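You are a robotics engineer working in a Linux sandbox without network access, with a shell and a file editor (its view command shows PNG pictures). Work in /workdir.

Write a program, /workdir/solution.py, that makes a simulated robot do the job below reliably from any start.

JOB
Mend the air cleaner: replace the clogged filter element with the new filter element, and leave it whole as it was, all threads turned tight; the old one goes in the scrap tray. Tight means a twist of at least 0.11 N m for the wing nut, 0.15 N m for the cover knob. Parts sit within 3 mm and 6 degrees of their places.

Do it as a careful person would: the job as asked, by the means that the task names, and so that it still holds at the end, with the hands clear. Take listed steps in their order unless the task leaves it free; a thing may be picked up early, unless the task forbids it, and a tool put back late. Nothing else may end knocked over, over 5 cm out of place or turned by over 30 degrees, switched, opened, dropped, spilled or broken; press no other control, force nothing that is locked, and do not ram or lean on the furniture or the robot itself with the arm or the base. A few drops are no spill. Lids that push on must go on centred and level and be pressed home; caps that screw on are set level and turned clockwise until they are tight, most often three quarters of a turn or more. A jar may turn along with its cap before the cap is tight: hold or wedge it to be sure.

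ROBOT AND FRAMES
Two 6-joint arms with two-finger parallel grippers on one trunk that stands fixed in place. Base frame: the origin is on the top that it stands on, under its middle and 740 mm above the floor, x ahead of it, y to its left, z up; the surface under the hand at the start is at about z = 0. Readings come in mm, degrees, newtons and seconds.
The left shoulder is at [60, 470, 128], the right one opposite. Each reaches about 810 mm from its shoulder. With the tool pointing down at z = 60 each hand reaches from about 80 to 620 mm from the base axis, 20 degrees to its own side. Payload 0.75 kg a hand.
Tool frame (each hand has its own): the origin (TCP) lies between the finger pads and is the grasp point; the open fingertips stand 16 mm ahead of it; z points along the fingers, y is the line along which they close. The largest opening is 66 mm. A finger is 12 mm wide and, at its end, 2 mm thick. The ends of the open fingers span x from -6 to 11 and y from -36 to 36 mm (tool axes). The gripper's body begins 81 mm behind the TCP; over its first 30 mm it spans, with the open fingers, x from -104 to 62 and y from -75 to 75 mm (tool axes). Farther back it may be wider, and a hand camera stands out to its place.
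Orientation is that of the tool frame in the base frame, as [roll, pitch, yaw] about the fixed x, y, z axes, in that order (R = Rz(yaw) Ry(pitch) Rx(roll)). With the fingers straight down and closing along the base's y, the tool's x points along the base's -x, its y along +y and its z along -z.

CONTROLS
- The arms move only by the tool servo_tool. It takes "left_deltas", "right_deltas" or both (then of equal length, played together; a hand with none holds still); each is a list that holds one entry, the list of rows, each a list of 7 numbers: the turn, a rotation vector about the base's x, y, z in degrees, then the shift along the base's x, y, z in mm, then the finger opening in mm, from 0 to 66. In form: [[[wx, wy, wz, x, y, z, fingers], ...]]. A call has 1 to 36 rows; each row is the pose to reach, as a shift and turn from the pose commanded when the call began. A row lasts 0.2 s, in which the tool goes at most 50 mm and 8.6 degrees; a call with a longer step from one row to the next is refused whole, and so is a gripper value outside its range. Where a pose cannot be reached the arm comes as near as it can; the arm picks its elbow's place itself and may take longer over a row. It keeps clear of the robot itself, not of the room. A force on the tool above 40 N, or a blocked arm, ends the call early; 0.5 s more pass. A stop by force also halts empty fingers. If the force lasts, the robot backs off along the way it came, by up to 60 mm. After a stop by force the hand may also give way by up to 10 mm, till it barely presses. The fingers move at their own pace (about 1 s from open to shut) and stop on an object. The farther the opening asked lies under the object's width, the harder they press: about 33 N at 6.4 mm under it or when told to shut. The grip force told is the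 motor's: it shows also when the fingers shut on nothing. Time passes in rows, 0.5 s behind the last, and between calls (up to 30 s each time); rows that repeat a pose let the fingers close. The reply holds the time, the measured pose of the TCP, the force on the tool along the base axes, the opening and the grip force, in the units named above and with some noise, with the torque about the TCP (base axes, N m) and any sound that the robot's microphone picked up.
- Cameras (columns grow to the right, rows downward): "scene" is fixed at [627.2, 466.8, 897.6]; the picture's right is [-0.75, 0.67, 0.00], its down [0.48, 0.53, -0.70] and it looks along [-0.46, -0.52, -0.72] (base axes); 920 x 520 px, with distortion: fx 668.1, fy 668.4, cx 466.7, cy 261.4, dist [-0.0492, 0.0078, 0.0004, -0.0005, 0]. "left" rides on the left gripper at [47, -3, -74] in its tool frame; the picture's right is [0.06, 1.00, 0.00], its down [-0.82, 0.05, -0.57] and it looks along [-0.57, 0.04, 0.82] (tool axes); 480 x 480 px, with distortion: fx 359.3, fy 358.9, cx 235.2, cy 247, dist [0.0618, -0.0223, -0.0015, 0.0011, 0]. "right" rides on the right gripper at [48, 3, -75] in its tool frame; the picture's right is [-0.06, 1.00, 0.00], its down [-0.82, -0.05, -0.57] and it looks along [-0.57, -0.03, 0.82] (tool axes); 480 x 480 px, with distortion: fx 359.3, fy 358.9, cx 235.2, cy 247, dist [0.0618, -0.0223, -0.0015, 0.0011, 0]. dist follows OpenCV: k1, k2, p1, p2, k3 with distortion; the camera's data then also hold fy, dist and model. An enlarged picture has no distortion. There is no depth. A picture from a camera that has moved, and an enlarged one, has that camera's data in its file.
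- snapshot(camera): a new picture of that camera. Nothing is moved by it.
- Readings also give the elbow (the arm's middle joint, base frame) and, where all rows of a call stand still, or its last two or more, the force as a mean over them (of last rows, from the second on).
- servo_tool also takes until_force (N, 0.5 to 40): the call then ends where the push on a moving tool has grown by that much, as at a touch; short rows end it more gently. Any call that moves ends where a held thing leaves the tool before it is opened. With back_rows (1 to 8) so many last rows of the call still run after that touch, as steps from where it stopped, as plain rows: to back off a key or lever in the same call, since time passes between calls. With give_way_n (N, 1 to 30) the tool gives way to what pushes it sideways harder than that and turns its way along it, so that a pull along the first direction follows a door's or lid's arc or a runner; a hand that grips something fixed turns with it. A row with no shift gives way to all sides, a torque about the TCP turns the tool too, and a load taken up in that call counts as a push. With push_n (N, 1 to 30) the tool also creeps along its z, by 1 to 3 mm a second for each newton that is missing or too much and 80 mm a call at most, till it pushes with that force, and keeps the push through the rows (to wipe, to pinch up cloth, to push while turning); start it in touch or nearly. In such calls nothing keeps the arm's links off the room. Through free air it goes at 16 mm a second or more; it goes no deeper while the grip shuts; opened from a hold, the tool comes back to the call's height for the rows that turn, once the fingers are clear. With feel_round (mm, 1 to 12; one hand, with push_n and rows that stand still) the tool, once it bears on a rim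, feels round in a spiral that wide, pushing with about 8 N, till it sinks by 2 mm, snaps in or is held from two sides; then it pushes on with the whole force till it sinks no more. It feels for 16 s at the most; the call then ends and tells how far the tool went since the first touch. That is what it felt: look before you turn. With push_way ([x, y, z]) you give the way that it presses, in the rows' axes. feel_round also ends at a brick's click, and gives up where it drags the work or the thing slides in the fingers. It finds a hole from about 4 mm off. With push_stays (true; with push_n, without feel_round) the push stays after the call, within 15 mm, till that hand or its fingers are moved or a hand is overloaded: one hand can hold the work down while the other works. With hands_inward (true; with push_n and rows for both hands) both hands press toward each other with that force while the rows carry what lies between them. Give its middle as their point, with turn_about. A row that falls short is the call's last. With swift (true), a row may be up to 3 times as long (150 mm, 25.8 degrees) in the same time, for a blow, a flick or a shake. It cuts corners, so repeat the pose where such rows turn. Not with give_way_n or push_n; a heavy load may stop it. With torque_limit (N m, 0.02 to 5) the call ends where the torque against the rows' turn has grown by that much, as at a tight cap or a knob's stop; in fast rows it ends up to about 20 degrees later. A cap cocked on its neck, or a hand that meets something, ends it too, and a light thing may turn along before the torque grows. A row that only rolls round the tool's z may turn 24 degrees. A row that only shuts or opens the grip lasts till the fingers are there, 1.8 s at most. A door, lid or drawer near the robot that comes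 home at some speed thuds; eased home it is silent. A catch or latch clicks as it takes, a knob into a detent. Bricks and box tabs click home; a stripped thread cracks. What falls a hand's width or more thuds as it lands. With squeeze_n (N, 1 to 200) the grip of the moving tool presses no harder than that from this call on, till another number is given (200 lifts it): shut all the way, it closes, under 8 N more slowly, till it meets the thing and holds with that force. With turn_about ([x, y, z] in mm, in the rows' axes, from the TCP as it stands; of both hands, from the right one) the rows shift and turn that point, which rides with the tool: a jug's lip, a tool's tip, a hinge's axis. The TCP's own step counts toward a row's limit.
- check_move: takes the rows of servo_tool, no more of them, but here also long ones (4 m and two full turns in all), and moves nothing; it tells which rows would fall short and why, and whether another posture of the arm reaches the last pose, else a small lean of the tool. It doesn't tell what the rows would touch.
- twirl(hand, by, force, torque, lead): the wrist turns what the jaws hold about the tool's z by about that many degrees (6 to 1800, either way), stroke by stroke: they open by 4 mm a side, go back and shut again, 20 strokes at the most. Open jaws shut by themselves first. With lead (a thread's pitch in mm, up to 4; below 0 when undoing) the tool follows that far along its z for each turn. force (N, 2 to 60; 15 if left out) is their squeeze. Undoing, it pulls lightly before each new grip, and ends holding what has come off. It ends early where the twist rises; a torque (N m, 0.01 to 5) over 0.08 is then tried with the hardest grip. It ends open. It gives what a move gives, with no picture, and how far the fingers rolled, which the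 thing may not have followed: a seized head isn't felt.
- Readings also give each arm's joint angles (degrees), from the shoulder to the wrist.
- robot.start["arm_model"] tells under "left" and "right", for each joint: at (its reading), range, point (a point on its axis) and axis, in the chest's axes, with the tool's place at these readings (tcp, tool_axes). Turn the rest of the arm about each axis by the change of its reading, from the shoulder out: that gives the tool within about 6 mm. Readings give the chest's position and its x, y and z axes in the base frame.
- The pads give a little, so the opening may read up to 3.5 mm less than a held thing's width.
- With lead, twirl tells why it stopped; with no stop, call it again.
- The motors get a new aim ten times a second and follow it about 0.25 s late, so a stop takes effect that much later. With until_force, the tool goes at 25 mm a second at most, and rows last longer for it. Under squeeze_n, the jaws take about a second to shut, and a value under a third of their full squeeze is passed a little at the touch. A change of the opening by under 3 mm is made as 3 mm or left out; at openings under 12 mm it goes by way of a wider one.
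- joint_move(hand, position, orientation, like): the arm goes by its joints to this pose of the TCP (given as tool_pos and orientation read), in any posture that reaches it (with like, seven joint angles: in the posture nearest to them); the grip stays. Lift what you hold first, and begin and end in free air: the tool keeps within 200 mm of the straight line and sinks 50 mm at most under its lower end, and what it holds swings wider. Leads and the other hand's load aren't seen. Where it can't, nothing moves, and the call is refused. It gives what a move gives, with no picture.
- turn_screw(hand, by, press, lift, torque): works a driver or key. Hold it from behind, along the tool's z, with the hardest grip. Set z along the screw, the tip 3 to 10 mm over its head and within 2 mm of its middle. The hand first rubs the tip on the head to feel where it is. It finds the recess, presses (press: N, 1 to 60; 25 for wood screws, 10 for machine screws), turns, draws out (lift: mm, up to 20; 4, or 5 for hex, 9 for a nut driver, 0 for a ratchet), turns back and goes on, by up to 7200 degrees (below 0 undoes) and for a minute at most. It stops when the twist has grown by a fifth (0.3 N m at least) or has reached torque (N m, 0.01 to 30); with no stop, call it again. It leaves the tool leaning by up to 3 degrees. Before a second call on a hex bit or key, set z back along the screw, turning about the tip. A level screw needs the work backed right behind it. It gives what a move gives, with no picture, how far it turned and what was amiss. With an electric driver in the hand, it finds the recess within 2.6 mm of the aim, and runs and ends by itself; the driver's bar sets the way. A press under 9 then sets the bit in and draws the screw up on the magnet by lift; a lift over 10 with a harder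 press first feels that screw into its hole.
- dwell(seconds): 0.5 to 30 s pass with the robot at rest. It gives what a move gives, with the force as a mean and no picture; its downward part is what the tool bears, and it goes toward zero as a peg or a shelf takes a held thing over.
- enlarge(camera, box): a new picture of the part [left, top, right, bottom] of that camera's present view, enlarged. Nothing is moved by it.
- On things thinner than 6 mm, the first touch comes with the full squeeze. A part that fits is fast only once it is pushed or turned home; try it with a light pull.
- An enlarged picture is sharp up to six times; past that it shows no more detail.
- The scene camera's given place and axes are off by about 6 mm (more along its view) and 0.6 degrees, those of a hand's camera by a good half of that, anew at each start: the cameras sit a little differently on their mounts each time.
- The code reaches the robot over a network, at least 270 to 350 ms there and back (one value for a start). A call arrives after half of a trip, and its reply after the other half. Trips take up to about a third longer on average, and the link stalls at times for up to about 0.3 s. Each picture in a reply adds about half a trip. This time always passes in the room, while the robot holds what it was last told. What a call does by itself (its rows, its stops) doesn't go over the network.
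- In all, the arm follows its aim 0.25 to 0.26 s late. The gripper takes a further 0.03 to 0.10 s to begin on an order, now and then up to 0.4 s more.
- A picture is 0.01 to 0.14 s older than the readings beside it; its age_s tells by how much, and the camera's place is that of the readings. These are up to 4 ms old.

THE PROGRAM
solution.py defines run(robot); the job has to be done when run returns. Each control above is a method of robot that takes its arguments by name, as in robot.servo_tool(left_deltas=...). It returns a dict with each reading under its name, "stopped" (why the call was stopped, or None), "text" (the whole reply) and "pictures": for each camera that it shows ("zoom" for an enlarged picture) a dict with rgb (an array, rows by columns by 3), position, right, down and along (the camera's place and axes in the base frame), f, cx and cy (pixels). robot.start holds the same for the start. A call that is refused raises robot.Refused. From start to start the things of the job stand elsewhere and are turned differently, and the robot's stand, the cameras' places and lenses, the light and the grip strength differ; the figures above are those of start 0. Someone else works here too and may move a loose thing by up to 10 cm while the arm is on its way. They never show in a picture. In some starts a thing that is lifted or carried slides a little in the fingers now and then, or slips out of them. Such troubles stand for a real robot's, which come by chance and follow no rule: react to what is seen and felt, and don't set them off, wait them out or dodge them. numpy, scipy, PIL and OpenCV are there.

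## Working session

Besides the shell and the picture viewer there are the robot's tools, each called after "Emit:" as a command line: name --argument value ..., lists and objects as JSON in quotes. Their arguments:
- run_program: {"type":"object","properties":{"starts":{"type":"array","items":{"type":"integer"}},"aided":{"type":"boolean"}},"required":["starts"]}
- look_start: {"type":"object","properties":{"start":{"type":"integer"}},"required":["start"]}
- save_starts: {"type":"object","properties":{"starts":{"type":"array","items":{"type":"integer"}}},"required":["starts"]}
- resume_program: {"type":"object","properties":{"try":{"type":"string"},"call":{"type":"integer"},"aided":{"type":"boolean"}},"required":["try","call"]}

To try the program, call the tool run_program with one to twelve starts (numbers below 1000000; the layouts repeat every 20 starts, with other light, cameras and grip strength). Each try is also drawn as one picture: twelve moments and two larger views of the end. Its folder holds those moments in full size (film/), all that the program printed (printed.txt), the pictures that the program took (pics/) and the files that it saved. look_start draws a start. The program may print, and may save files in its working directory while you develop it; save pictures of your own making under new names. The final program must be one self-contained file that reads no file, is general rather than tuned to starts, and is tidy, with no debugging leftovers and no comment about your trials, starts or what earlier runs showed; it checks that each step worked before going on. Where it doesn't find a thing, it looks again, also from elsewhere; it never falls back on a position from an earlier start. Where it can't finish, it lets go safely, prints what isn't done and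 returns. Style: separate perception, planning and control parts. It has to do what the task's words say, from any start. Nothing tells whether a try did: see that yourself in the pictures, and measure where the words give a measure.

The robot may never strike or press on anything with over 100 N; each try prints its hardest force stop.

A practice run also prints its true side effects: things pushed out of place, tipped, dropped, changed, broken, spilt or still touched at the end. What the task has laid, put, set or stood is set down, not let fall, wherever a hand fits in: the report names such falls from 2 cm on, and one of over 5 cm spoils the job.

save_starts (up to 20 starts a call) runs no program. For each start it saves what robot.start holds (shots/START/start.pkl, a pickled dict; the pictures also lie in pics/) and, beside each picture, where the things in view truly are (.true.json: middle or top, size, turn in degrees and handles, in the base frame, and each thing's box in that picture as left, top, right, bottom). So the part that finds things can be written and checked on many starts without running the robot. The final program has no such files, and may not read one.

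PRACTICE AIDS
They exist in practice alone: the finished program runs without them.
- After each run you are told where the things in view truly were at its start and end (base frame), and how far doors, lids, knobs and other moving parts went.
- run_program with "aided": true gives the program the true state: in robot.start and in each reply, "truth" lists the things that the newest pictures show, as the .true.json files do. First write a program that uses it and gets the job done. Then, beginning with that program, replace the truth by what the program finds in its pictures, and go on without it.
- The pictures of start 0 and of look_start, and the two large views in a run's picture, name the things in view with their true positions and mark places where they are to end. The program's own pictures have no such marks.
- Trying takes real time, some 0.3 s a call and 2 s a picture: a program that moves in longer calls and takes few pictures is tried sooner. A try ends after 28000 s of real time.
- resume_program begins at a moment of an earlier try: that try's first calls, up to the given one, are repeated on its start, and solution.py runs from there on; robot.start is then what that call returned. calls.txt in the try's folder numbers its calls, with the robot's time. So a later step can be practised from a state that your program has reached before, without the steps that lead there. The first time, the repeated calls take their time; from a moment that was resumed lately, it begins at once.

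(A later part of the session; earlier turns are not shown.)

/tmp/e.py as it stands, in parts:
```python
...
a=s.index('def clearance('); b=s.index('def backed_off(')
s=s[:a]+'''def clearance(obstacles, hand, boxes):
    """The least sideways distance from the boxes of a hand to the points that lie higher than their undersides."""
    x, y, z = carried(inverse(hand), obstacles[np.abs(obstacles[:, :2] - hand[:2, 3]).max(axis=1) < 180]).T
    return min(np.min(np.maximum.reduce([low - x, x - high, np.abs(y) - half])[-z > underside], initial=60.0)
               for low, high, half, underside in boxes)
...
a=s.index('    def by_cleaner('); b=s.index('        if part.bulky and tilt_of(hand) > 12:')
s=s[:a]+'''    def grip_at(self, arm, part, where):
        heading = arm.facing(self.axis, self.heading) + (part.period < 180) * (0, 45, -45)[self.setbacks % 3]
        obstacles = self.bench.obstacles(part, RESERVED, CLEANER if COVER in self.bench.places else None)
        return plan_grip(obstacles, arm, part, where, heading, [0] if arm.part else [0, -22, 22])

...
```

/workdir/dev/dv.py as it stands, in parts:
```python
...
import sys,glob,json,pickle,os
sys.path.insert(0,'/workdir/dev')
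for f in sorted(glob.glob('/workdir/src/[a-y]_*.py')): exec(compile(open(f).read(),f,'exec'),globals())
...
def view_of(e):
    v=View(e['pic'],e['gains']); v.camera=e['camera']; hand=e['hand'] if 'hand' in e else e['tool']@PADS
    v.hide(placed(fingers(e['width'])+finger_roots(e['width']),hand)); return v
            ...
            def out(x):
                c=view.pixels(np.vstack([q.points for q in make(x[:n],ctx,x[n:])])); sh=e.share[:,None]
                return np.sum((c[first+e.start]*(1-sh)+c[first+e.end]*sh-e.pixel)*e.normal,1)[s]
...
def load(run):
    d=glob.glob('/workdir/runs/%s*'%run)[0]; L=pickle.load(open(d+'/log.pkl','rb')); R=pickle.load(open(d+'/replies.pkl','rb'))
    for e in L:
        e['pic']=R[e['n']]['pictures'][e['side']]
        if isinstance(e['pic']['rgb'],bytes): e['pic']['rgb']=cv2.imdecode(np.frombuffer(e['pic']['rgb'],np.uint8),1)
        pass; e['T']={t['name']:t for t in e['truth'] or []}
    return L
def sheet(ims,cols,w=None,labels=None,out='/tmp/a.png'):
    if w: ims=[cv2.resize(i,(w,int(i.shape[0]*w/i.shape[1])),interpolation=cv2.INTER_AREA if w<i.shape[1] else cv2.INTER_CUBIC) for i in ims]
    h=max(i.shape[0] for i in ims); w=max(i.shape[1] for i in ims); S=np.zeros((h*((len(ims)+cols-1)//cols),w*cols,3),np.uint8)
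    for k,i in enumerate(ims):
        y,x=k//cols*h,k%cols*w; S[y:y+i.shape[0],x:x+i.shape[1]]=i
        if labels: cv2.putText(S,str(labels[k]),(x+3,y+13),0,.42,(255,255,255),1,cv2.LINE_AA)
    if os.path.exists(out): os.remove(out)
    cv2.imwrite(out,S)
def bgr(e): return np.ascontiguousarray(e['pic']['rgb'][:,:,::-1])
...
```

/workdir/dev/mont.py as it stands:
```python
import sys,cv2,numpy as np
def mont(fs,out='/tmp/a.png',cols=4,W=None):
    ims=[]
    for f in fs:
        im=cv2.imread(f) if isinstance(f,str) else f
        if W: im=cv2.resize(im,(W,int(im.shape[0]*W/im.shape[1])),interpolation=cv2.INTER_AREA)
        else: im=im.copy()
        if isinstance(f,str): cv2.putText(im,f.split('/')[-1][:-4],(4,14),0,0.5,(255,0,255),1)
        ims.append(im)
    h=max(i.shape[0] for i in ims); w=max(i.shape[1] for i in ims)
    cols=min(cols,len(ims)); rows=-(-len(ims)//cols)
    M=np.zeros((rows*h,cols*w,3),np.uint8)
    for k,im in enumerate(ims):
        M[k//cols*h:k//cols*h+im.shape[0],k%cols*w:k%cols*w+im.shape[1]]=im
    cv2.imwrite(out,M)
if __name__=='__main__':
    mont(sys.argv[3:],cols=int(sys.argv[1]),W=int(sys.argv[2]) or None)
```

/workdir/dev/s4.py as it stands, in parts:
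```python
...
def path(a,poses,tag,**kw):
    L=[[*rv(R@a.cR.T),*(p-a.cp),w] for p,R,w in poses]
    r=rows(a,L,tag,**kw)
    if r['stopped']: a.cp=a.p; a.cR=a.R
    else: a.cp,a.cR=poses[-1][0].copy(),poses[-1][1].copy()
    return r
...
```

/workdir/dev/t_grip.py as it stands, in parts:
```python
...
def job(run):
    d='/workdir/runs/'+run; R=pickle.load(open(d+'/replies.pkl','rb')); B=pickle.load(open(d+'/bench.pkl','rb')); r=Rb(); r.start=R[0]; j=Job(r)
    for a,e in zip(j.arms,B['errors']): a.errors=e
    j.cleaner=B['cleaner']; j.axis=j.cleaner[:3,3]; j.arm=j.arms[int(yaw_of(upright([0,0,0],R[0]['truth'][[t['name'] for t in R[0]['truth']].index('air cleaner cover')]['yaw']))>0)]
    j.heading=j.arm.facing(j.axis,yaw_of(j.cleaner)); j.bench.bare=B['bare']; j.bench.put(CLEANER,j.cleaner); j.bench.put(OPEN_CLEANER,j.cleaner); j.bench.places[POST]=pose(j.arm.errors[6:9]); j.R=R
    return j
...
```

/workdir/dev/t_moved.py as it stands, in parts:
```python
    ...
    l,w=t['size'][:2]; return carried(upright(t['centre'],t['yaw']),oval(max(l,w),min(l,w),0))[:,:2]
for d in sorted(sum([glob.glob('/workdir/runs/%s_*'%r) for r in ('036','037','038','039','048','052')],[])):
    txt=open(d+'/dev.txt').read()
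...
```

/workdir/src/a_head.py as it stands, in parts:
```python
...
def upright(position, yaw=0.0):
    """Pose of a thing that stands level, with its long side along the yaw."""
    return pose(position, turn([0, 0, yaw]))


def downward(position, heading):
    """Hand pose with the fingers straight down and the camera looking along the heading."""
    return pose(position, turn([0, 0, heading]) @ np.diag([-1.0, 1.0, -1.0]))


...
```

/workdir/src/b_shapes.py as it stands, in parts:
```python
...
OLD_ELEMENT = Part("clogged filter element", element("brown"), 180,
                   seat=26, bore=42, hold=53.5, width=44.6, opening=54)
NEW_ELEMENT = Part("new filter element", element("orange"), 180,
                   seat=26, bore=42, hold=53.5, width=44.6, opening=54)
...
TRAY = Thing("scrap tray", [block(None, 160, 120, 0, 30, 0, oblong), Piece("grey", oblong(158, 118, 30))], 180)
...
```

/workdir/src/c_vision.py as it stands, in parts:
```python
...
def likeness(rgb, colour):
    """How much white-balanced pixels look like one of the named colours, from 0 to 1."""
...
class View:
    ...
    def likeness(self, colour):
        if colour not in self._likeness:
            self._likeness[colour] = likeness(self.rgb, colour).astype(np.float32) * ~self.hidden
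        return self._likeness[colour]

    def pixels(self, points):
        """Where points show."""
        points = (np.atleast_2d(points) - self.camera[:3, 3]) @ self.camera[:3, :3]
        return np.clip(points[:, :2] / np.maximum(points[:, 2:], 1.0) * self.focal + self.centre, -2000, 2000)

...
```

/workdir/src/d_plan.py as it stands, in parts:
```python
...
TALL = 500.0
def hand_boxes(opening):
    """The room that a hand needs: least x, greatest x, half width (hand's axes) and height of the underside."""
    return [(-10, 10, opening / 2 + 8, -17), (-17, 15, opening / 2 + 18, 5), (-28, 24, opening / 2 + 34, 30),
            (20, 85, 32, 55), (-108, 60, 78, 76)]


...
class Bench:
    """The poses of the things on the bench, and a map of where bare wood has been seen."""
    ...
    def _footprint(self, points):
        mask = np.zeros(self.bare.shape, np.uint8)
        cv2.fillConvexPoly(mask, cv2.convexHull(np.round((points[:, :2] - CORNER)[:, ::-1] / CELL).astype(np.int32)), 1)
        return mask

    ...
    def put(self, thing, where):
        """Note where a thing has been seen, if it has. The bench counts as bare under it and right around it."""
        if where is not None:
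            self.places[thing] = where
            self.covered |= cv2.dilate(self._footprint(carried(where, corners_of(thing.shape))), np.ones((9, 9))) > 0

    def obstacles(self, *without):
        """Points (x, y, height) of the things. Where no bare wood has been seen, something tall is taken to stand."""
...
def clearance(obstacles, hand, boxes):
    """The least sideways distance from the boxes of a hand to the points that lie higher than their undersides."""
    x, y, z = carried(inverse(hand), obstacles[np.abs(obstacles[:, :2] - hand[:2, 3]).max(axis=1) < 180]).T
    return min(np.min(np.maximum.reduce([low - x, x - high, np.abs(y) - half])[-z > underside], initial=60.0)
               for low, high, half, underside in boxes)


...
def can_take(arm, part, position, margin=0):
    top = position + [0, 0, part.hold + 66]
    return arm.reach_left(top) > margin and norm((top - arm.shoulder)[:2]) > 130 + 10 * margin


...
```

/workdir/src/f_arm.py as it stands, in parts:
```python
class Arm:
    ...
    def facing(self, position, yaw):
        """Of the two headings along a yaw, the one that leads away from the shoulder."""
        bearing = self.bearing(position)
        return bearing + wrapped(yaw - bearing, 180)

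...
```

Emit:
run_program --starts '[500,502,503,505,509,513,516,518]' --aided true

```text
start 500: the program ran to its end; ended at 1757 s after 1210 calls; force stops 0; side effects: none; picture: runs/053_start500/film.png
truly, at the start (base frame, mm): new filter element middle [122.0, -273.0, 23.0], turned 36.0 degrees; air cleaner cover middle [170.0, -70.0, 68.0], turned 90.0 degrees; cover knob middle [170.0, -70.0, 121.0], turned 90.0 degrees; scrap top [50.0, 200.0, 4.0], turned 90.0 degrees
truly, at the end (base frame, mm): air cleaner cover middle [170.0, -71.0, 68.0], turned 89.0 degrees; cover knob middle [170.0, -70.0, 121.0], turned -65.0 degrees; clogged filter element middle [49.0, 199.0, 27.0], turned 89.0 degrees; scrap top [50.0, 200.0, 4.0], turned 90.0 degrees; scrap tray middle [50.0, 200.0, 15.0], turned 90.0 degrees

start 502: the program ran to its end; ended at 2037 s after 1488 calls; force stops 0; side effects: none; picture: runs/053_start502/film.png
truly, at the start (base frame, mm): new filter element middle [55.0, -270.0, 23.0], turned -132.0 degrees; air cleaner cover middle [120.0, -120.0, 68.0], turned 90.0 degrees; cover knob middle [120.0, -120.0, 121.0], turned 90.0 degrees; scrap top [0.0, 150.0, 4.0], turned 90.0 degrees
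truly, at the end (base frame, mm): air cleaner cover middle [120.0, -120.0, 68.0], turned 91.0 degrees; cover knob middle [120.0, -120.0, 121.0], turned 32.0 degrees; clogged filter element middle [-1.0, 150.0, 27.0], turned 90.0 degrees; scrap top [0.0, 150.0, 4.0], turned 90.0 degrees; scrap tray middle [0.0, 150.0, 15.0], turned 90.0 degrees

start 503: the program ran to its end; ended at 901 s after 603 calls; force stops 0; side effects: none; picture: runs/053_start503/film.png
truly, at the start (base frame, mm): new filter element middle [213.0, 212.0, 23.0], turned -123.0 degrees; air cleaner cover middle [180.0, 20.0, 68.0], turned -90.0 degrees; cover knob middle [180.0, 20.0, 121.0], turned -90.0 degrees; scrap top [300.0, -250.0, 4.0], turned -90.0 degrees; scrap tray middle [300.0, -250.0, 15.0], turned -90.0 degrees; leaflet middle [503.0, 149.0, 133.0], turned -108.0 degrees
truly, at the end (base frame, mm): new filter element middle [213.0, 212.0, 23.0], turned -123.0 degrees; foam sleeve middle [180.0, 20.0, 43.0], turned -90.0 degrees; sealing washer middle [322.0, 265.0, 4.0], turned -150.0 degrees; wide washer middle [4.0, 238.0, 2.0], turned 0.0 degrees; air cleaner cover middle [82.0, 240.0, 42.0], turned -90.0 degrees; wing nut middle [305.0, 188.0, 9.0], turned -92.0 degrees; cover knob middle [265.0, 268.0, 11.0], turned -130.0 degrees; clogged filter element middle [180.0, 20.0, 49.0], turned -90.0 degrees; scrap top [300.0, -250.0, 4.0], turned -90.0 degrees; scrap tray middle [300.0, -250.0, 15.0], turned -90.0 degrees; leaflet middle [503.0, 149.0, 133.0], turned -108.0 degrees

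start 505: the program ran to its end; ended at 2004 s after 1447 calls; force stops 0; side effects: none; picture: runs/053_start505/film.png
truly, at the start (base frame, mm): new filter element middle [307.0, -102.0, 23.0], turned -172.0 degrees; air cleaner cover middle [170.0, -20.0, 68.0], turned 90.0 degrees; cover knob middle [170.0, -20.0, 121.0], turned 90.0 degrees; scrap tray middle [50.0, 250.0, 15.0], turned 90.0 degrees
truly, at the end (base frame, mm): air cleaner cover middle [170.0, -20.0, 68.0], turned 90.0 degrees; cover knob middle [170.0, -20.0, 121.0], turned -8.0 degrees; clogged filter element middle [50.0, 247.0, 27.0], turned 90.0 degrees; scrap top [50.0, 250.0, 4.0], turned 90.0 degrees; scrap tray middle [50.0, 250.0, 15.0], turned 90.0 degrees

start 509: the program ran to its end; ended at 1960 s after 1390 calls; force stops 0; side effects: none; picture: runs/053_start509/film.png
truly, at the start (base frame, mm): new filter element middle [299.0, 342.0, 23.0], turned -97.0 degrees; air cleaner cover middle [180.0, 20.0, 68.0], turned -90.0 degrees; cover knob middle [180.0, 20.0, 121.0], turned -90.0 degrees; scrap top [300.0, -250.0, 4.0], turned -90.0 degrees; scrap tray middle [300.0, -250.0, 15.0], turned -90.0 degrees; leaflet middle [544.0, -98.0, 133.0], turned -81.0 degrees
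truly, at the end (base frame, mm): air cleaner cover middle [180.0, 20.0, 68.0], turned -90.0 degrees; cover knob middle [180.0, 20.0, 121.0], turned -52.0 degrees; clogged filter element middle [301.0, -250.0, 27.0], turned -90.0 degrees; scrap top [300.0, -250.0, 4.0], turned -90.0 degrees; scrap tray middle [300.0, -250.0, 15.0], turned -90.0 degrees

start 513: the program ran to its end; ended at 1976 s after 1335 calls; force stops 0; side effects: none; picture: runs/053_start513/film.png
truly, at the start (base frame, mm): new filter element middle [251.0, 271.0, 23.0], turned -35.0 degrees; air cleaner cover middle [130.0, -30.0, 68.0], turned -90.0 degrees; cover knob middle [130.0, -30.0, 121.0], turned -90.0 degrees; scrap top [250.0, -300.0, 4.0], turned -90.0 degrees; leaflet middle [461.0, -89.0, 133.0], turned -79.0 degrees; scrap tray middle [250.0, -300.0, 15.0], turned -90.0 degrees
truly, at the end (base frame, mm): air cleaner cover middle [129.0, -31.0, 68.0], turned -89.0 degrees; cover knob middle [130.0, -30.0, 121.0], turned -92.0 degrees; clogged filter element middle [247.0, -302.0, 27.0], turned -90.0 degrees; scrap top [250.0, -300.0, 4.0], turned -90.0 degrees; scrap tray middle [250.0, -300.0, 15.0], turned -90.0 degrees; leaflet middle [461.0, -89.0, 133.0], turned -79.0 degrees

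start 516: the program ran to its end; ended at 1799 s after 1292 calls; force stops 0; side effects: none; picture: runs/053_start516/film.png
truly, at the start (base frame, mm): new filter element middle [295.0, -177.0, 23.0], turned 80.0 degrees; air cleaner cover middle [220.0, -20.0, 68.0], turned 90.0 degrees; cover knob middle [220.0, -20.0, 121.0], turned 90.0 degrees; scrap tray middle [100.0, 250.0, 15.0], turned 90.0 degrees
truly, at the end (base frame, mm): air cleaner cover middle [219.0, -20.0, 68.0], turned 90.0 degrees; cover knob middle [220.0, -20.0, 121.0], turned -92.0 degrees; clogged filter element middle [98.0, 248.0, 27.0], turned 90.0 degrees; scrap top [100.0, 250.0, 4.0], turned 90.0 degrees; scrap tray middle [100.0, 250.0, 15.0], turned 90.0 degrees

start 518: the program ran to its end; ended at 2019 s after 1415 calls; force stops 0; side effects: none; picture: runs/053_start518/film.png
truly, at the start (base frame, mm): new filter element middle [328.0, 159.0, 23.0], turned 93.0 degrees; air cleaner cover middle [180.0, 120.0, 68.0], turned -90.0 degrees; cover knob middle [180.0, 120.0, 121.0], turned -90.0 degrees; scrap top [300.0, -150.0, 4.0], turned -90.0 degrees; scrap tray middle [300.0, -150.0, 15.0], turned -90.0 degrees; leaflet middle [551.0, 183.0, 133.0], turned -90.0 degrees
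truly, at the end (base frame, mm): air cleaner cover middle [180.0, 120.0, 68.0], turned -90.0 degrees; cover knob middle [180.0, 120.0, 121.0], turned 66.0 degrees; clogged filter element middle [300.0, -149.0, 27.0], turned -91.0 degrees; scrap top [300.0, -150.0, 4.0], turned -90.0 degrees; scrap tray middle [300.0, -150.0, 15.0], turned -90.0 degrees; leaflet middle [551.0, 183.0, 133.0], turned -90.0 degrees
```

```bash
cd /workdir; for d in runs/053_*; do f=$d/dev.txt; echo "== $(basename $d) $(grep -E '^(DONE|FAILED)' $f)"; grep -E '!!! (TROUBLE|DROPPED|DROP crowd)' $f | grep -v -E "park<remove<do_next_step<att the .* left" | sed -E 's/!!! (TROUBLE|DROP) //; s/<do_next_step//; s/<att//' | cut -c1-130 | uniq -c | sed 's/^ *//' | tr '\n' ';'; echo; done; grep -n "STEP remove sealing" -A500 runs/053_start503/dev.txt | grep -v -E "sightings<find|sight_on_stud|ANCHOR|travel<fly|hover<app|find_fallen|glide" | cut -c1-200 | tail -24
```

```text
== 053_start500 DONE 1752.8
1 crowd cover knob [148. -83. 0.] gap 23 heading 120;1 crowd wing nut [ 143. -140. 0.] gap 20 heading 103;1 crowd wide washer [154. 17. 0.] gap 20 heading 45;1 crowd sealing washer [147. 103. 0.] gap 21 heading 45;
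== 053_start502 DONE 2031.6
1 crowd cover knob [-216. -22. 0.] gap 17 heading 150;1 crowd wing nut [154. 192. 0.] gap 21 heading 136;1 crowd wide washer [-40. 135. 0.] gap 23 heading -60;1 crowd sealing washer [ 103. -100. 0.] gap 21 heading 150;1 slide_on<install<install the new filter element catches on the foam sleeve;
== 053_start503 FAILED there is no room for the clogged filter element
1 crowd cover knob [-248. 83. 0.] gap 15 heading 29;1 !!! DROPPED wing nut [-88. 1. 10.];1 crowd wide washer [-219. -175. 0.] gap 25 heading -1;1 crowd sealing washer [-245. 142. 0.] gap 26 heading -151;4 plan_place<room_for<checked<remove there is no room for the clogged filter element;
== 053_start505 DONE 1999.6
1 crowd cover knob [ 64. 206. 0.] gap 9 heading -165;1 crowd wing nut [139. 126. 0.] gap 11 heading 99;1 crowd wide washer [143. 178. 0.] gap 24 heading 120;1 !!! DROPPED sealing washer [85. -4. 10.];1 play<play<play2<travel the wide washer left the fingers;
== 053_start509 DONE 1956.2
1 crowd cover knob [-257. 147. 0.] gap 10 heading -60;1 crowd wing nut [-233. 194. 0.] gap 12 heading 45;1 crowd wide washer [-241. -74. 0.] gap 17 heading -15;1 crowd sealing washer [-196. -85. 0.] gap 15 heading 30;2 see_on_bench<pick<move_to_room<fetch the wide washer is not where it was;
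== 053_start513 DONE 1972.3
1 crowd cover knob [ 27. 121. 0.] gap 19 heading -92;1 crowd wing nut [-251. 105. 0.] gap 8 heading 57;1 crowd wide washer [-239. 148. 0.] gap 14 heading -77;1 crowd sealing washer [-169. 44. 0.] gap 19 heading 163;1 slide_on<install<install the new filter element catches on the foam sleeve;
== 053_start516 DONE 1794.9
1 crowd cover knob [180. 138. 0.] gap 24 heading 150;1 crowd wing nut [ 40. 172. 0.] gap 26 heading 84;1 crowd wide washer [120. -75. 0.] gap 14 heading -75;1 crowd sealing washer [ 149. -117. 0.] gap 19 heading -15;1 see_on_bench<pick<fetch<install the cover knob is not where it was;
== 053_start518 DONE 2014.7
1 !!! DROPPED cover knob [50. 88. 0.];1 crowd wing nut [ 37. 159. 0.] gap 14 heading -73;1 crowd wide washer [-125. 122. 0.] gap 26 heading 90;1 crowd sealing washer [-77. 194. 0.] gap 15 heading 180;1 slide_on<install<install the new filter element catches on the foam sleeve;
545:=== STEP remove sealing washer call 549 t 816.8
556-561 t833 l play2<relax<grasp_on_stud [185.7 7.9 90.1] h-91 tl0.4 lag [-1.2 -0.2 -0.4] F [-1 4 -1] Tz 0.06 w 43.9  
558-564 t837 l play2<grip<grasp [185.7 6.9 90.5] h-91 tl0.1 lag [-1.1 -0.2 -0.1] F [ 1 -4 1] Tz -0.02 w 27.4  
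567-!!! DROP crowd sealing washer [-245. 142. 0.] gap 26 heading -151
572-SEE sealing washer see_held<set_down c0.87 s1.00 v0.73 [329. 250.3 20.2] moved [-0.6 -0.3 0.4 -1. 1.8 0.1] ERR [-0.9 0.5 0.2] yaw 0.0 tilt 2.0/1
573-SEE sealing washer see_held<set_down c0.87 s1.00 v0.71 [329.2 250.4 20.6] moved [-0.4 -0.2 0.8 -0. 0.1 -0.1] ERR [-0.8 0.6 0.6] yaw 0.0 tilt 0.1/1
580-585 t862 l play2<relax<release [328.1 251.4 18. ] h-151 tl0.5 lag [-0.8 -0.3 -0.2] F [-3 2 -3] Tz -0.02 w 27.4  
581-586 t864 l play2<grip<release [328.6 250.3 18.1] h-150 tl0.5 lag [-0.9 -0.2 0. ] F [-2 0 -2] Tz -0.01 w 51.5  
582-587 t865 l play2<go_straight<rise [328.1 249.2 58.7] h-151 tl0.5 lag [-1.3 -0.7 0. ] F [ 2 -1 -7] Tz -0.01 w 51.5  
583-SEE sealing washer see_on_bench<set_down c0.88 s0.93 v1.00 [328.8 251.4 -0.6] moved [-0.8 -0.8 -0.6 -0. -0. -0. ] ERR [-1.3 0.6 -0.6] yaw 0.0 tilt 0.0/0
584-=== STEP remove clogged filter element call 589 t 866.6
586-!!! SURPRISE checked<remove<do_next_step<att view 592 cells 19 at [372.89 -16.58] near [290. 20. 0.]
588-!!! SURPRISE checked<remove<do_next_step<att view 592 cells 19 at [372.89 -16.58] near [290. 20. 0.]
589-!!! TROUBLE plan_place<room_for<checked<remove there is no room for the clogged filter element
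592-!!! RECOVERED? clogged filter element False 0.0 true [-0. 0. 49.] 0
593-!!! TROUBLE plan_place<room_for<checked<remove there is no room for the clogged filter element
596-!!! RECOVERED? clogged filter element False 0.0 true [-0. 0. 49.] 0
597-!!! TROUBLE plan_place<room_for<checked<remove there is no room for the clogged filter element
600-!!! RECOVERED? clogged filter element False 0.0 true [-0. 0. 49.] 0
601-!!! TROUBLE plan_place<room_for<checked<remove there is no room for the clogged filter element
602-FAILED there is no room for the clogged filter element
```

```bash
cd /workdir; cat > /tmp/v.py <<'E'
import sys; sys.path.insert(0,'/workdir/dev')
from dv import *
L=load('053_start503'); B=pickle.load(open('runs/053_start503/bench.pkl','rb'))
e=[e for e in L if e['n']==592][0]; v=view_of(e)
b=Bench(); im=np.zeros((200,300,3),np.uint8); im[B['bare']]=(120,170,200)
for k,ps in B['things'].items():
    for c,p in ps: im[b._footprint(p)>0]=(0,0,255) if 'room' in k else (80,80,80)
im=cv2.resize(im[::-1,::-1][40:170,50:250],None,fx=3.7,fy=3.7,interpolation=cv2.INTER_NEAREST)
w=cv2.cvtColor((v.likeness('wood')*255).astype(np.uint8),cv2.COLOR_GRAY2BGR); p=bgr(e)
for q in ([373,-17,0],[290,20,0]): cv2.circle(p,tuple(v.pixels(np.array(q,float))[0].astype(int)),5,(255,0,255),2)
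L2=load('053_start509'); ims=[bgr(x) for x in L2 if 'pick<move_to_room' in x['by'].replace('look<','') or ('pick' in x['by'] and 'move_to_room' in x['by'])]
sheet([np.hstack([p,w,im[:480]])],1); print(e['by'],len(ims))
E
python /tmp/v.py; grep -n "STEP install wide washer" -A200 runs/053_start509/dev.txt | grep -E "see_on_bench|TROUBLE|RECOV|forgot|grip<grasp|hover" | cut -c1-200 | head -24
```

```text
view_from<view_of<checked 8
687-726 t991 l play2<hover<approach [ 78.9 252.5 68.3] h-15 tl21.8 lag [ 0.2 -0.2 0.1] F [ 0 -2 5] Tz 0.16 w 57.6  
688-727 t992 l play2<hover<approach [ 79. 251.8 61.6] h-15 tl21.8 lag [ 0.1 -0.1 0.1] F [ 0 -2 5] Tz 0.16 w 57.6  
689-728 t993 l play2<hover<approach [ 78.8 252.1 55.2] h-15 tl22.0 lag [ 0.1 -0.1 -0.1] F [ 0 -1 5] Tz 0.17 w 57.6  
690-SEE wide washer see_on_bench<pick c0.58 s0.63 v1.00 [ 81.3 255.1 -0.1] moved [-3.7 4.5 0.1 -0. -0. 0.4] ERR [-0.9 4. -0.1] yaw 0.0 tilt 0.0/0
698-SEE wide washer see_on_bench<pick c0.34 s0.55 v1.00 [ 80.6 256.1 0.1] moved [-0.7 1. 0.2 -0. 0. -0.5] ERR [-1.6 5. 0.1] yaw 0.0 tilt 0.0/0
699-!!! TROUBLE see_on_bench<pick<move_to_room<fetch the wide washer is not where it was
715-!!! RECOVERED? wide washer True 0.0 true [-236. -73. 2.] 0
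718-762 t1045 l play2<hover<approach [ 78.8 252.9 68.7] h-14 tl22.0 lag [ 0.3 -0.3 -0.1] F [-1 -1 6] Tz 0.12 w 57.6  
719-763 t1046 l play2<hover<approach [ 78.7 253. 61.9] h-15 tl22.0 lag [ 0.5 -0.3 0. ] F [ 0 -2 5] Tz 0.13 w 57.6  
720-764 t1047 l play2<hover<approach [ 78.6 252.9 54.8] h-15 tl22.0 lag [ 0.5 -0.3 0. ] F [ 0 -1 4] Tz 0.12 w 57.6  
721-SEE wide washer see_on_bench<pick c0.58 s0.67 v1.00 [ 81.3 255.2 0. ] moved [-3.6 4.8 0.1 -0. -0. -0. ] ERR [-1. 4.1 0. ] yaw 0.0 tilt 0.0/0
729-SEE wide washer see_on_bench<pick c0.32 s0.54 v1.00 [ 80.5 256.3 -0.1] moved [-0.8 1.1 -0.1 -0. -0. -0.3] ERR [-1.8 5.2 -0.1] yaw 0.0 tilt 0.0/0
730-!!! TROUBLE see_on_bench<pick<move_to_room<fetch the wide washer is not where it was
758-!!! RECOVERED? wide washer True 0.0 true [-236. -73. 2.] 0
762-821 t1138 l play2<hover<approach [ 77.9 251.8 69.5] h-180 tl21.7 lag [ 0.5 -0.2 -0. ] F [-2 -2 5] Tz 0.11 w 57.9  
763-822 t1139 l play2<hover<approach [ 78. 251.9 61.8] h-180 tl21.8 lag [ 0.5 -0.2 0.1] F [ 0 -1 4] Tz 0.07 w 57.9  
764-823 t1140 l play2<hover<approach [ 77.3 251. 56. ] h-180 tl21.7 lag [ 0.3 0.2 -0.4] F [-1 -2 5] Tz 0.16 w 57.9  
765-SEE wide washer see_on_bench<pick c0.91 s1.00 v1.00 [ 84.3 255.5 0.3] moved [ 0.2 4. 0.3 -0. -0. -1.8] ERR [2. 4.3 0.3] yaw 0.0 tilt 0.0/0
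773-SEE wide washer see_on_bench<pick c0.90 s1.00 v1.00 [ 84.1 256.5 1.2] moved [-0.1 1. 0.9 -0. 0. 0.2] ERR [1.9 5.4 1.2] yaw 0.0 tilt 0.0/0
774-835 t1152 l play2<grip<grasp [ 77.9 255. 17.4] h-180 tl21.6 lag [-0.5 -0.4 0. ] F [-1 -3 0] Tz 0.11 w 32.7  
778-841 t1168 l play2<hover<approach [276.7 95. 49.9] h-120 tl0.3 lag [-0.4 0.2 -0.6] F [ 1 -1 4] Tz 0.02 w 32.7  
779-842 t1169 l play2<hover<approach [277. 94.7 43.6] h-120 tl0.3 lag [-0.1 -0.1 -0.1] F [ 1 -1 4] Tz 0.03 w 32.7  
780-843 t1170 l play2<hover<approach [276.4 94.5 35.9] h-119 tl0.2 lag [-0.2 -0.1 -0.2] F [ 1 -1 4] Tz -0.04 w 32.7  
792-SEE wide washer see_on_bench<set_down c0.85 s1.00 v1.00 [276.8 93.7 -1.2] moved [ 0.4 -0.2 -1.2 0. 0. 1.9] ERR [-1.6 1.2 -1.2] yaw 0.0 tilt 0.0/0
```

View /tmp/a.png

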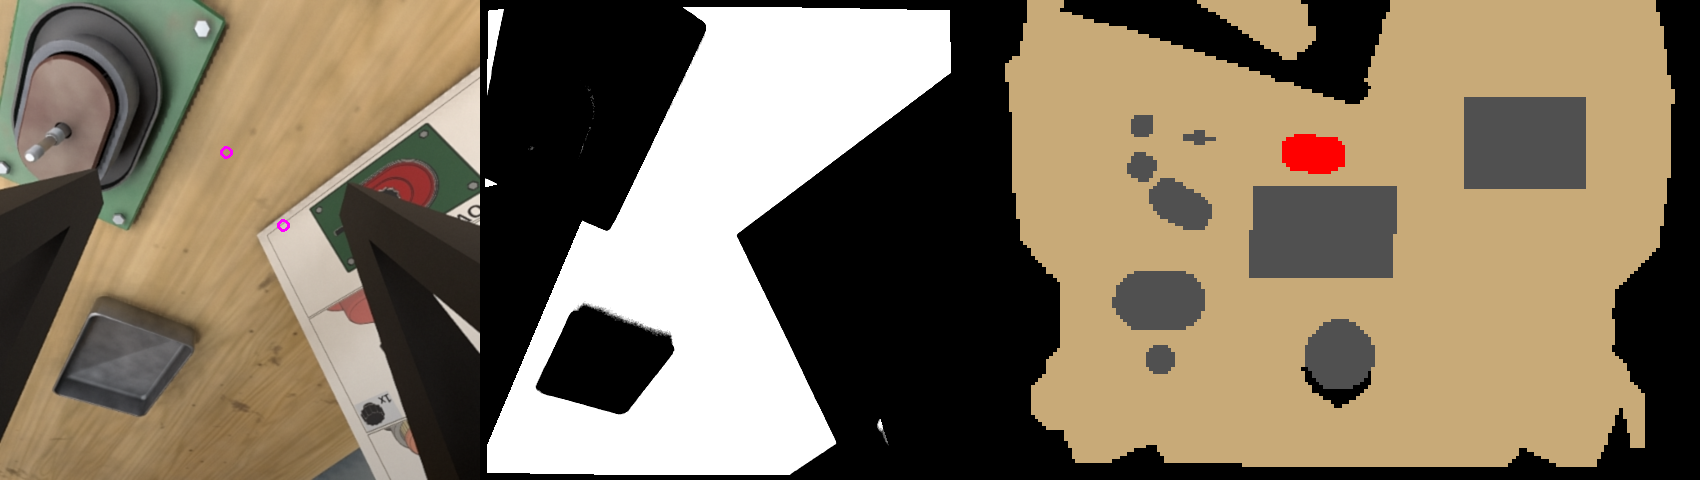

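```bash
cd /workdir; cat > dev/t_room.py <<'E'
import sys,time; sys.path.insert(0,'/workdir/dev')
from t_grip import *
import t_grip
seen={}
for d in sorted(sum([glob.glob('/workdir/runs/%s_*'%r) for r in ('039','048','052','053')],[]))[::-1]:
    n=int(d.split('start')[1]); seen.setdefault(n%20,[]).append(d.split('/')[-1])
for lay in sorted(seen):
  for run in seen[lay][:2]:
    j=job(run); T={t['name']:t for t in j.R[0]['truth']}; L=pickle.load(open('/workdir/runs/%s/log.pkl'%run,'rb')); F=L[-1]['frame']
    for e in L[:60]:
        for t in e['truth'] or []: T.setdefault(t['name'],t)
    for th,k in ((NEW_ELEMENT,'new filter element'),(TRAY,'scrap tray')): j.bench.put(th,F@upright([*T[k]['centre'][:2],0],T[k]['yaw']))
    ob=j.bench.obstacles(); part=OLD_ELEMENT; out=[]
    P=[np.array([x,y,0.]) for x in range(40,500,10) for y in range(-400,401,10)]; P=[p for p in P if all(can_take(a,part,p,8) for a in j.arms)]
    for yaws in ([0],[-30,-15,0,15,30],[-90,-60,-45,45,60]):
        F_=[]
        for p in P:
            best=-99
            for y in yaws:
                hands=[downward(p+[0,0,part.hold],a.facing(p,j.heading+y)) for a in j.arms]
                if clearance(ob,hands[0],[(-41.5,41.5,22.5,-TALL)])>8: best=max(best,min(clearance(ob,h,hand_boxes(66)) for h in hands))
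            F_.append(best)
        F_=np.array(F_); out.append('best %.0f at %s n>0 %d n>10 %d'%(F_.max(),P[F_.argmax()][:2],(F_>0).sum(),(F_>10).sum()))
    print(lay,run,len(P),' | '.join(out),flush=True)
E
timeout 560 python dev/t_room.py
```

```text
0 053_start500 480 best 60 at [340. -30.] n>0 76 n>10 65 | best 60 at [300.  30.] n>0 80 n>10 75 | best 60 at [290.  40.] n>0 101 n>10 91
0 048_start400 413 best 60 at [310. -10.] n>0 77 n>10 66 | best 60 at [280.  40.] n>0 81 n>10 76 | best 60 at [260.  60.] n>0 101 n>10 93
1 048_start401 427 best 60 at [190.  70.] n>0 61 n>10 57 | best 60 at [190.  70.] n>0 77 n>10 72 | best 60 at [200.  60.] n>0 99 n>10 94
1 039_start201 430 best 60 at [200.  90.] n>0 71 n>10 53 | best 60 at [200.  90.] n>0 87 n>10 69 | best 60 at [210.  70.] n>0 104 n>10 100
2 053_start502 460 best 60 at [200.  60.] n>0 185 n>10 170 | best 60 at [180.  70.] n>0 197 n>10 186 | best 60 at [210.  40.] n>0 186 n>10 173
2 052_start422 465 best 60 at [210.  60.] n>0 181 n>10 165 | best 60 at [190.  70.] n>0 196 n>10 187 | best 60 at [210.  50.] n>0 191 n>10 174
3 053_start503 476 best -2 at [280. -70.] n>0 0 n>10 0 | best -0 at [290.  20.] n>0 0 n>10 0 | best -10 at [  80. -110.] n>0 0 n>10 0
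3 048_start403 447 best 2 at [270. -70.] n>0 11 n>10 0 | best 2 at [270. -70.] n>0 11 n>10 0 | best -17 at [  60. -110.] n>0 0 n>10 0
4 052_start424 401 best 59 at [330. -10.] n>0 48 n>10 39 | best 59 at [330. -10.] n>0 48 n>10 40 | best 36 at [320. -40.] n>0 33 n>10 27
4 048_start404 432 best 60 at [340.  10.] n>0 55 n>10 45 | best 60 at [340.  10.] n>0 55 n>10 45 | best 37 at [340.  10.] n>0 36 n>10 31
5 053_start505 438 best 60 at [320.  10.] n>0 59 n>10 50 | best 60 at [320.  10.] n>0 59 n>10 52 | best 50 at [320.  30.] n>0 47 n>10 38
5 048_start405 445 best 60 at [330. -10.] n>0 59 n>10 50 | best 60 at [330. -10.] n>0 59 n>10 52 | best 50 at [330.  10.] n>0 48 n>10 37
6 052_start426 478 best 25 at [200. -50.] n>0 69 n>10 29 | best 51 at [170. -50.] n>0 96 n>10 60 | best 52 at [200. -50.] n>0 55 n>10 41
6 048_start406 416 best 32 at [150. -80.] n>0 50 n>10 12 | best 48 at [150. -80.] n>0 63 n>10 19 | best 42 at [140. -80.] n>0 35 n>10 28
7 052_start407 426 best 32 at [350. -30.] n>0 42 n>10 19 | best 52 at [ 140. -110.] n>0 68 n>10 34 | best 44 at [ 140. -110.] n>0 57 n>10 51
7 048_start407 437 best 42 at [360. -20.] n>0 44 n>10 20 | best 54 at [360. -20.] n>0 72 n>10 36 | best 44 at [ 140. -110.] n>0 60 n>10 53
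8 048_start408 480 best 31 at [360.  10.] n>0 64 n>10 36 | best 47 at [150. -90.] n>0 85 n>10 47 | best 46 at [190. -80.] n>0 57 n>10 45
9 053_start509 381 best 37 at [300. -30.] n>0 44 n>10 33 | best 37 at [300. -30.] n>0 44 n>10 34 | best 17 at [290. -30.] n>0 20 n>10 8
9 048_start409 441 best 37 at [320.  40.] n>0 44 n>10 32 | best 37 at [320.  40.] n>0 44 n>10 32 | best 13 at [320. -20.] n>0 18 n>10 2
10 048_start410 504 best 46 at [380. -10.] n>0 50 n>10 24 | best 47 at [ 160. -100.] n>0 71 n>10 41 | best 42 at [ 160. -100.] n>0 59 n>10 54
10 039_start210 461 best 47 at [360.   0.] n>0 68 n>10 28 | best 52 at [ 140. -100.] n>0 88 n>10 38 | best 43 at [170. -90.] n>0 66 n>10 55
11 048_start411 432 best 37 at [360.   0.] n>0 14 n>10 9 | best 39 at [360.   0.] n>0 17 n>10 12 | best 25 at [360.   0.] n>0 12 n>10 6
11 039_start211 402 best 37 at [350.  10.] n>0 31 n>10 9 | best 37 at [350.  20.] n>0 39 n>10 12 | best 20 at [350.  10.] n>0 15 n>10 8
12 052_start412 437 best 28 at [350. -10.] n>0 32 n>10 22 | best 46 at [150. -80.] n>0 58 n>10 32 | best 42 at [170. -80.] n>0 43 n>10 36
12 039_start212 435 best 32 at [ 150. -100.] n>0 46 n>10 23 | best 43 at [ 150. -100.] n>0 60 n>10 34 | best 38 at [ 140. -100.] n>0 46 n>10 36
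13 053_start513 455 best 18 at [240. -60.] n>0 40 n>10 13 | best 20 at [230.  60.] n>0 49 n>10 28 | best -5 at [240. -60.] n>0 0 n>10 0
13 052_start413 454 best 18 at [240. -70.] n>0 40 n>10 14 | best 21 at [230.  50.] n>0 50 n>10 29 | best -0 at [240. -60.] n>0 0 n>10 0
14 052_start414 435 best 60 at [190.  70.] n>0 121 n>10 114 | best 60 at [190.  70.] n>0 128 n>10 128 | best 60 at [200.  50.] n>0 133 n>10 128
14 039_start114 462 best 60 at [210.  80.] n>0 101 n>10 96 | best 60 at [210.  80.] n>0 110 n>10 108 | best 60 at [220.  60.] n>0 130 n>10 124
15 052_start415 438 best 27 at [360.   0.] n>0 50 n>10 13 | best 43 at [150. -80.] n>0 68 n>10 27 | best 44 at [190. -80.] n>0 48 n>10 38
16 053_start516 484 best 52 at [380.   0.] n>0 24 n>10 17 | best 52 at [380.   0.] n>0 31 n>10 18 | best 35 at [380.   0.] n>0 17 n>10 8
16 052_start416 509 best 47 at [390.  10.] n>0 19 n>10 13 | best 47 at [390.  10.] n>0 23 n>10 14 | best 30 at [390.  10.] n>0 16 n>10 7
17 052_start417 434 best 54 at [270. -30.] n>0 115 n>10 94 | best 56 at [230. -40.] n>0 127 n>10 113 | best 60 at [220. -50.] n>0 114 n>10 97
18 053_start518 462 best 60 at [190. -70.] n>0 99 n>10 87 | best 60 at [180. -80.] n>0 115 n>10 106 | best 60 at [280. -20.] n>0 143 n>10 129
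18 052_start418 452 best 60 at [190. -70.] n>0 95 n>10 83 | best 60 at [170. -80.] n>0 116 n>10 108 | best 60 at [270. -20.] n>0 142 n>10 129
19 052_start419 508 best 47 at [390. -10.] n>0 54 n>10 29 | best 47 at [390. -10.] n>0 76 n>10 47 | best 44 at [200. -90.] n>0 58 n>10 54
19 039_start219 458 best 47 at [360.  10.] n>0 52 n>10 27 | best 47 at [360.  10.] n>0 76 n>10 42 | best 44 at [170. -70.] n>0 55 n>10 47
```

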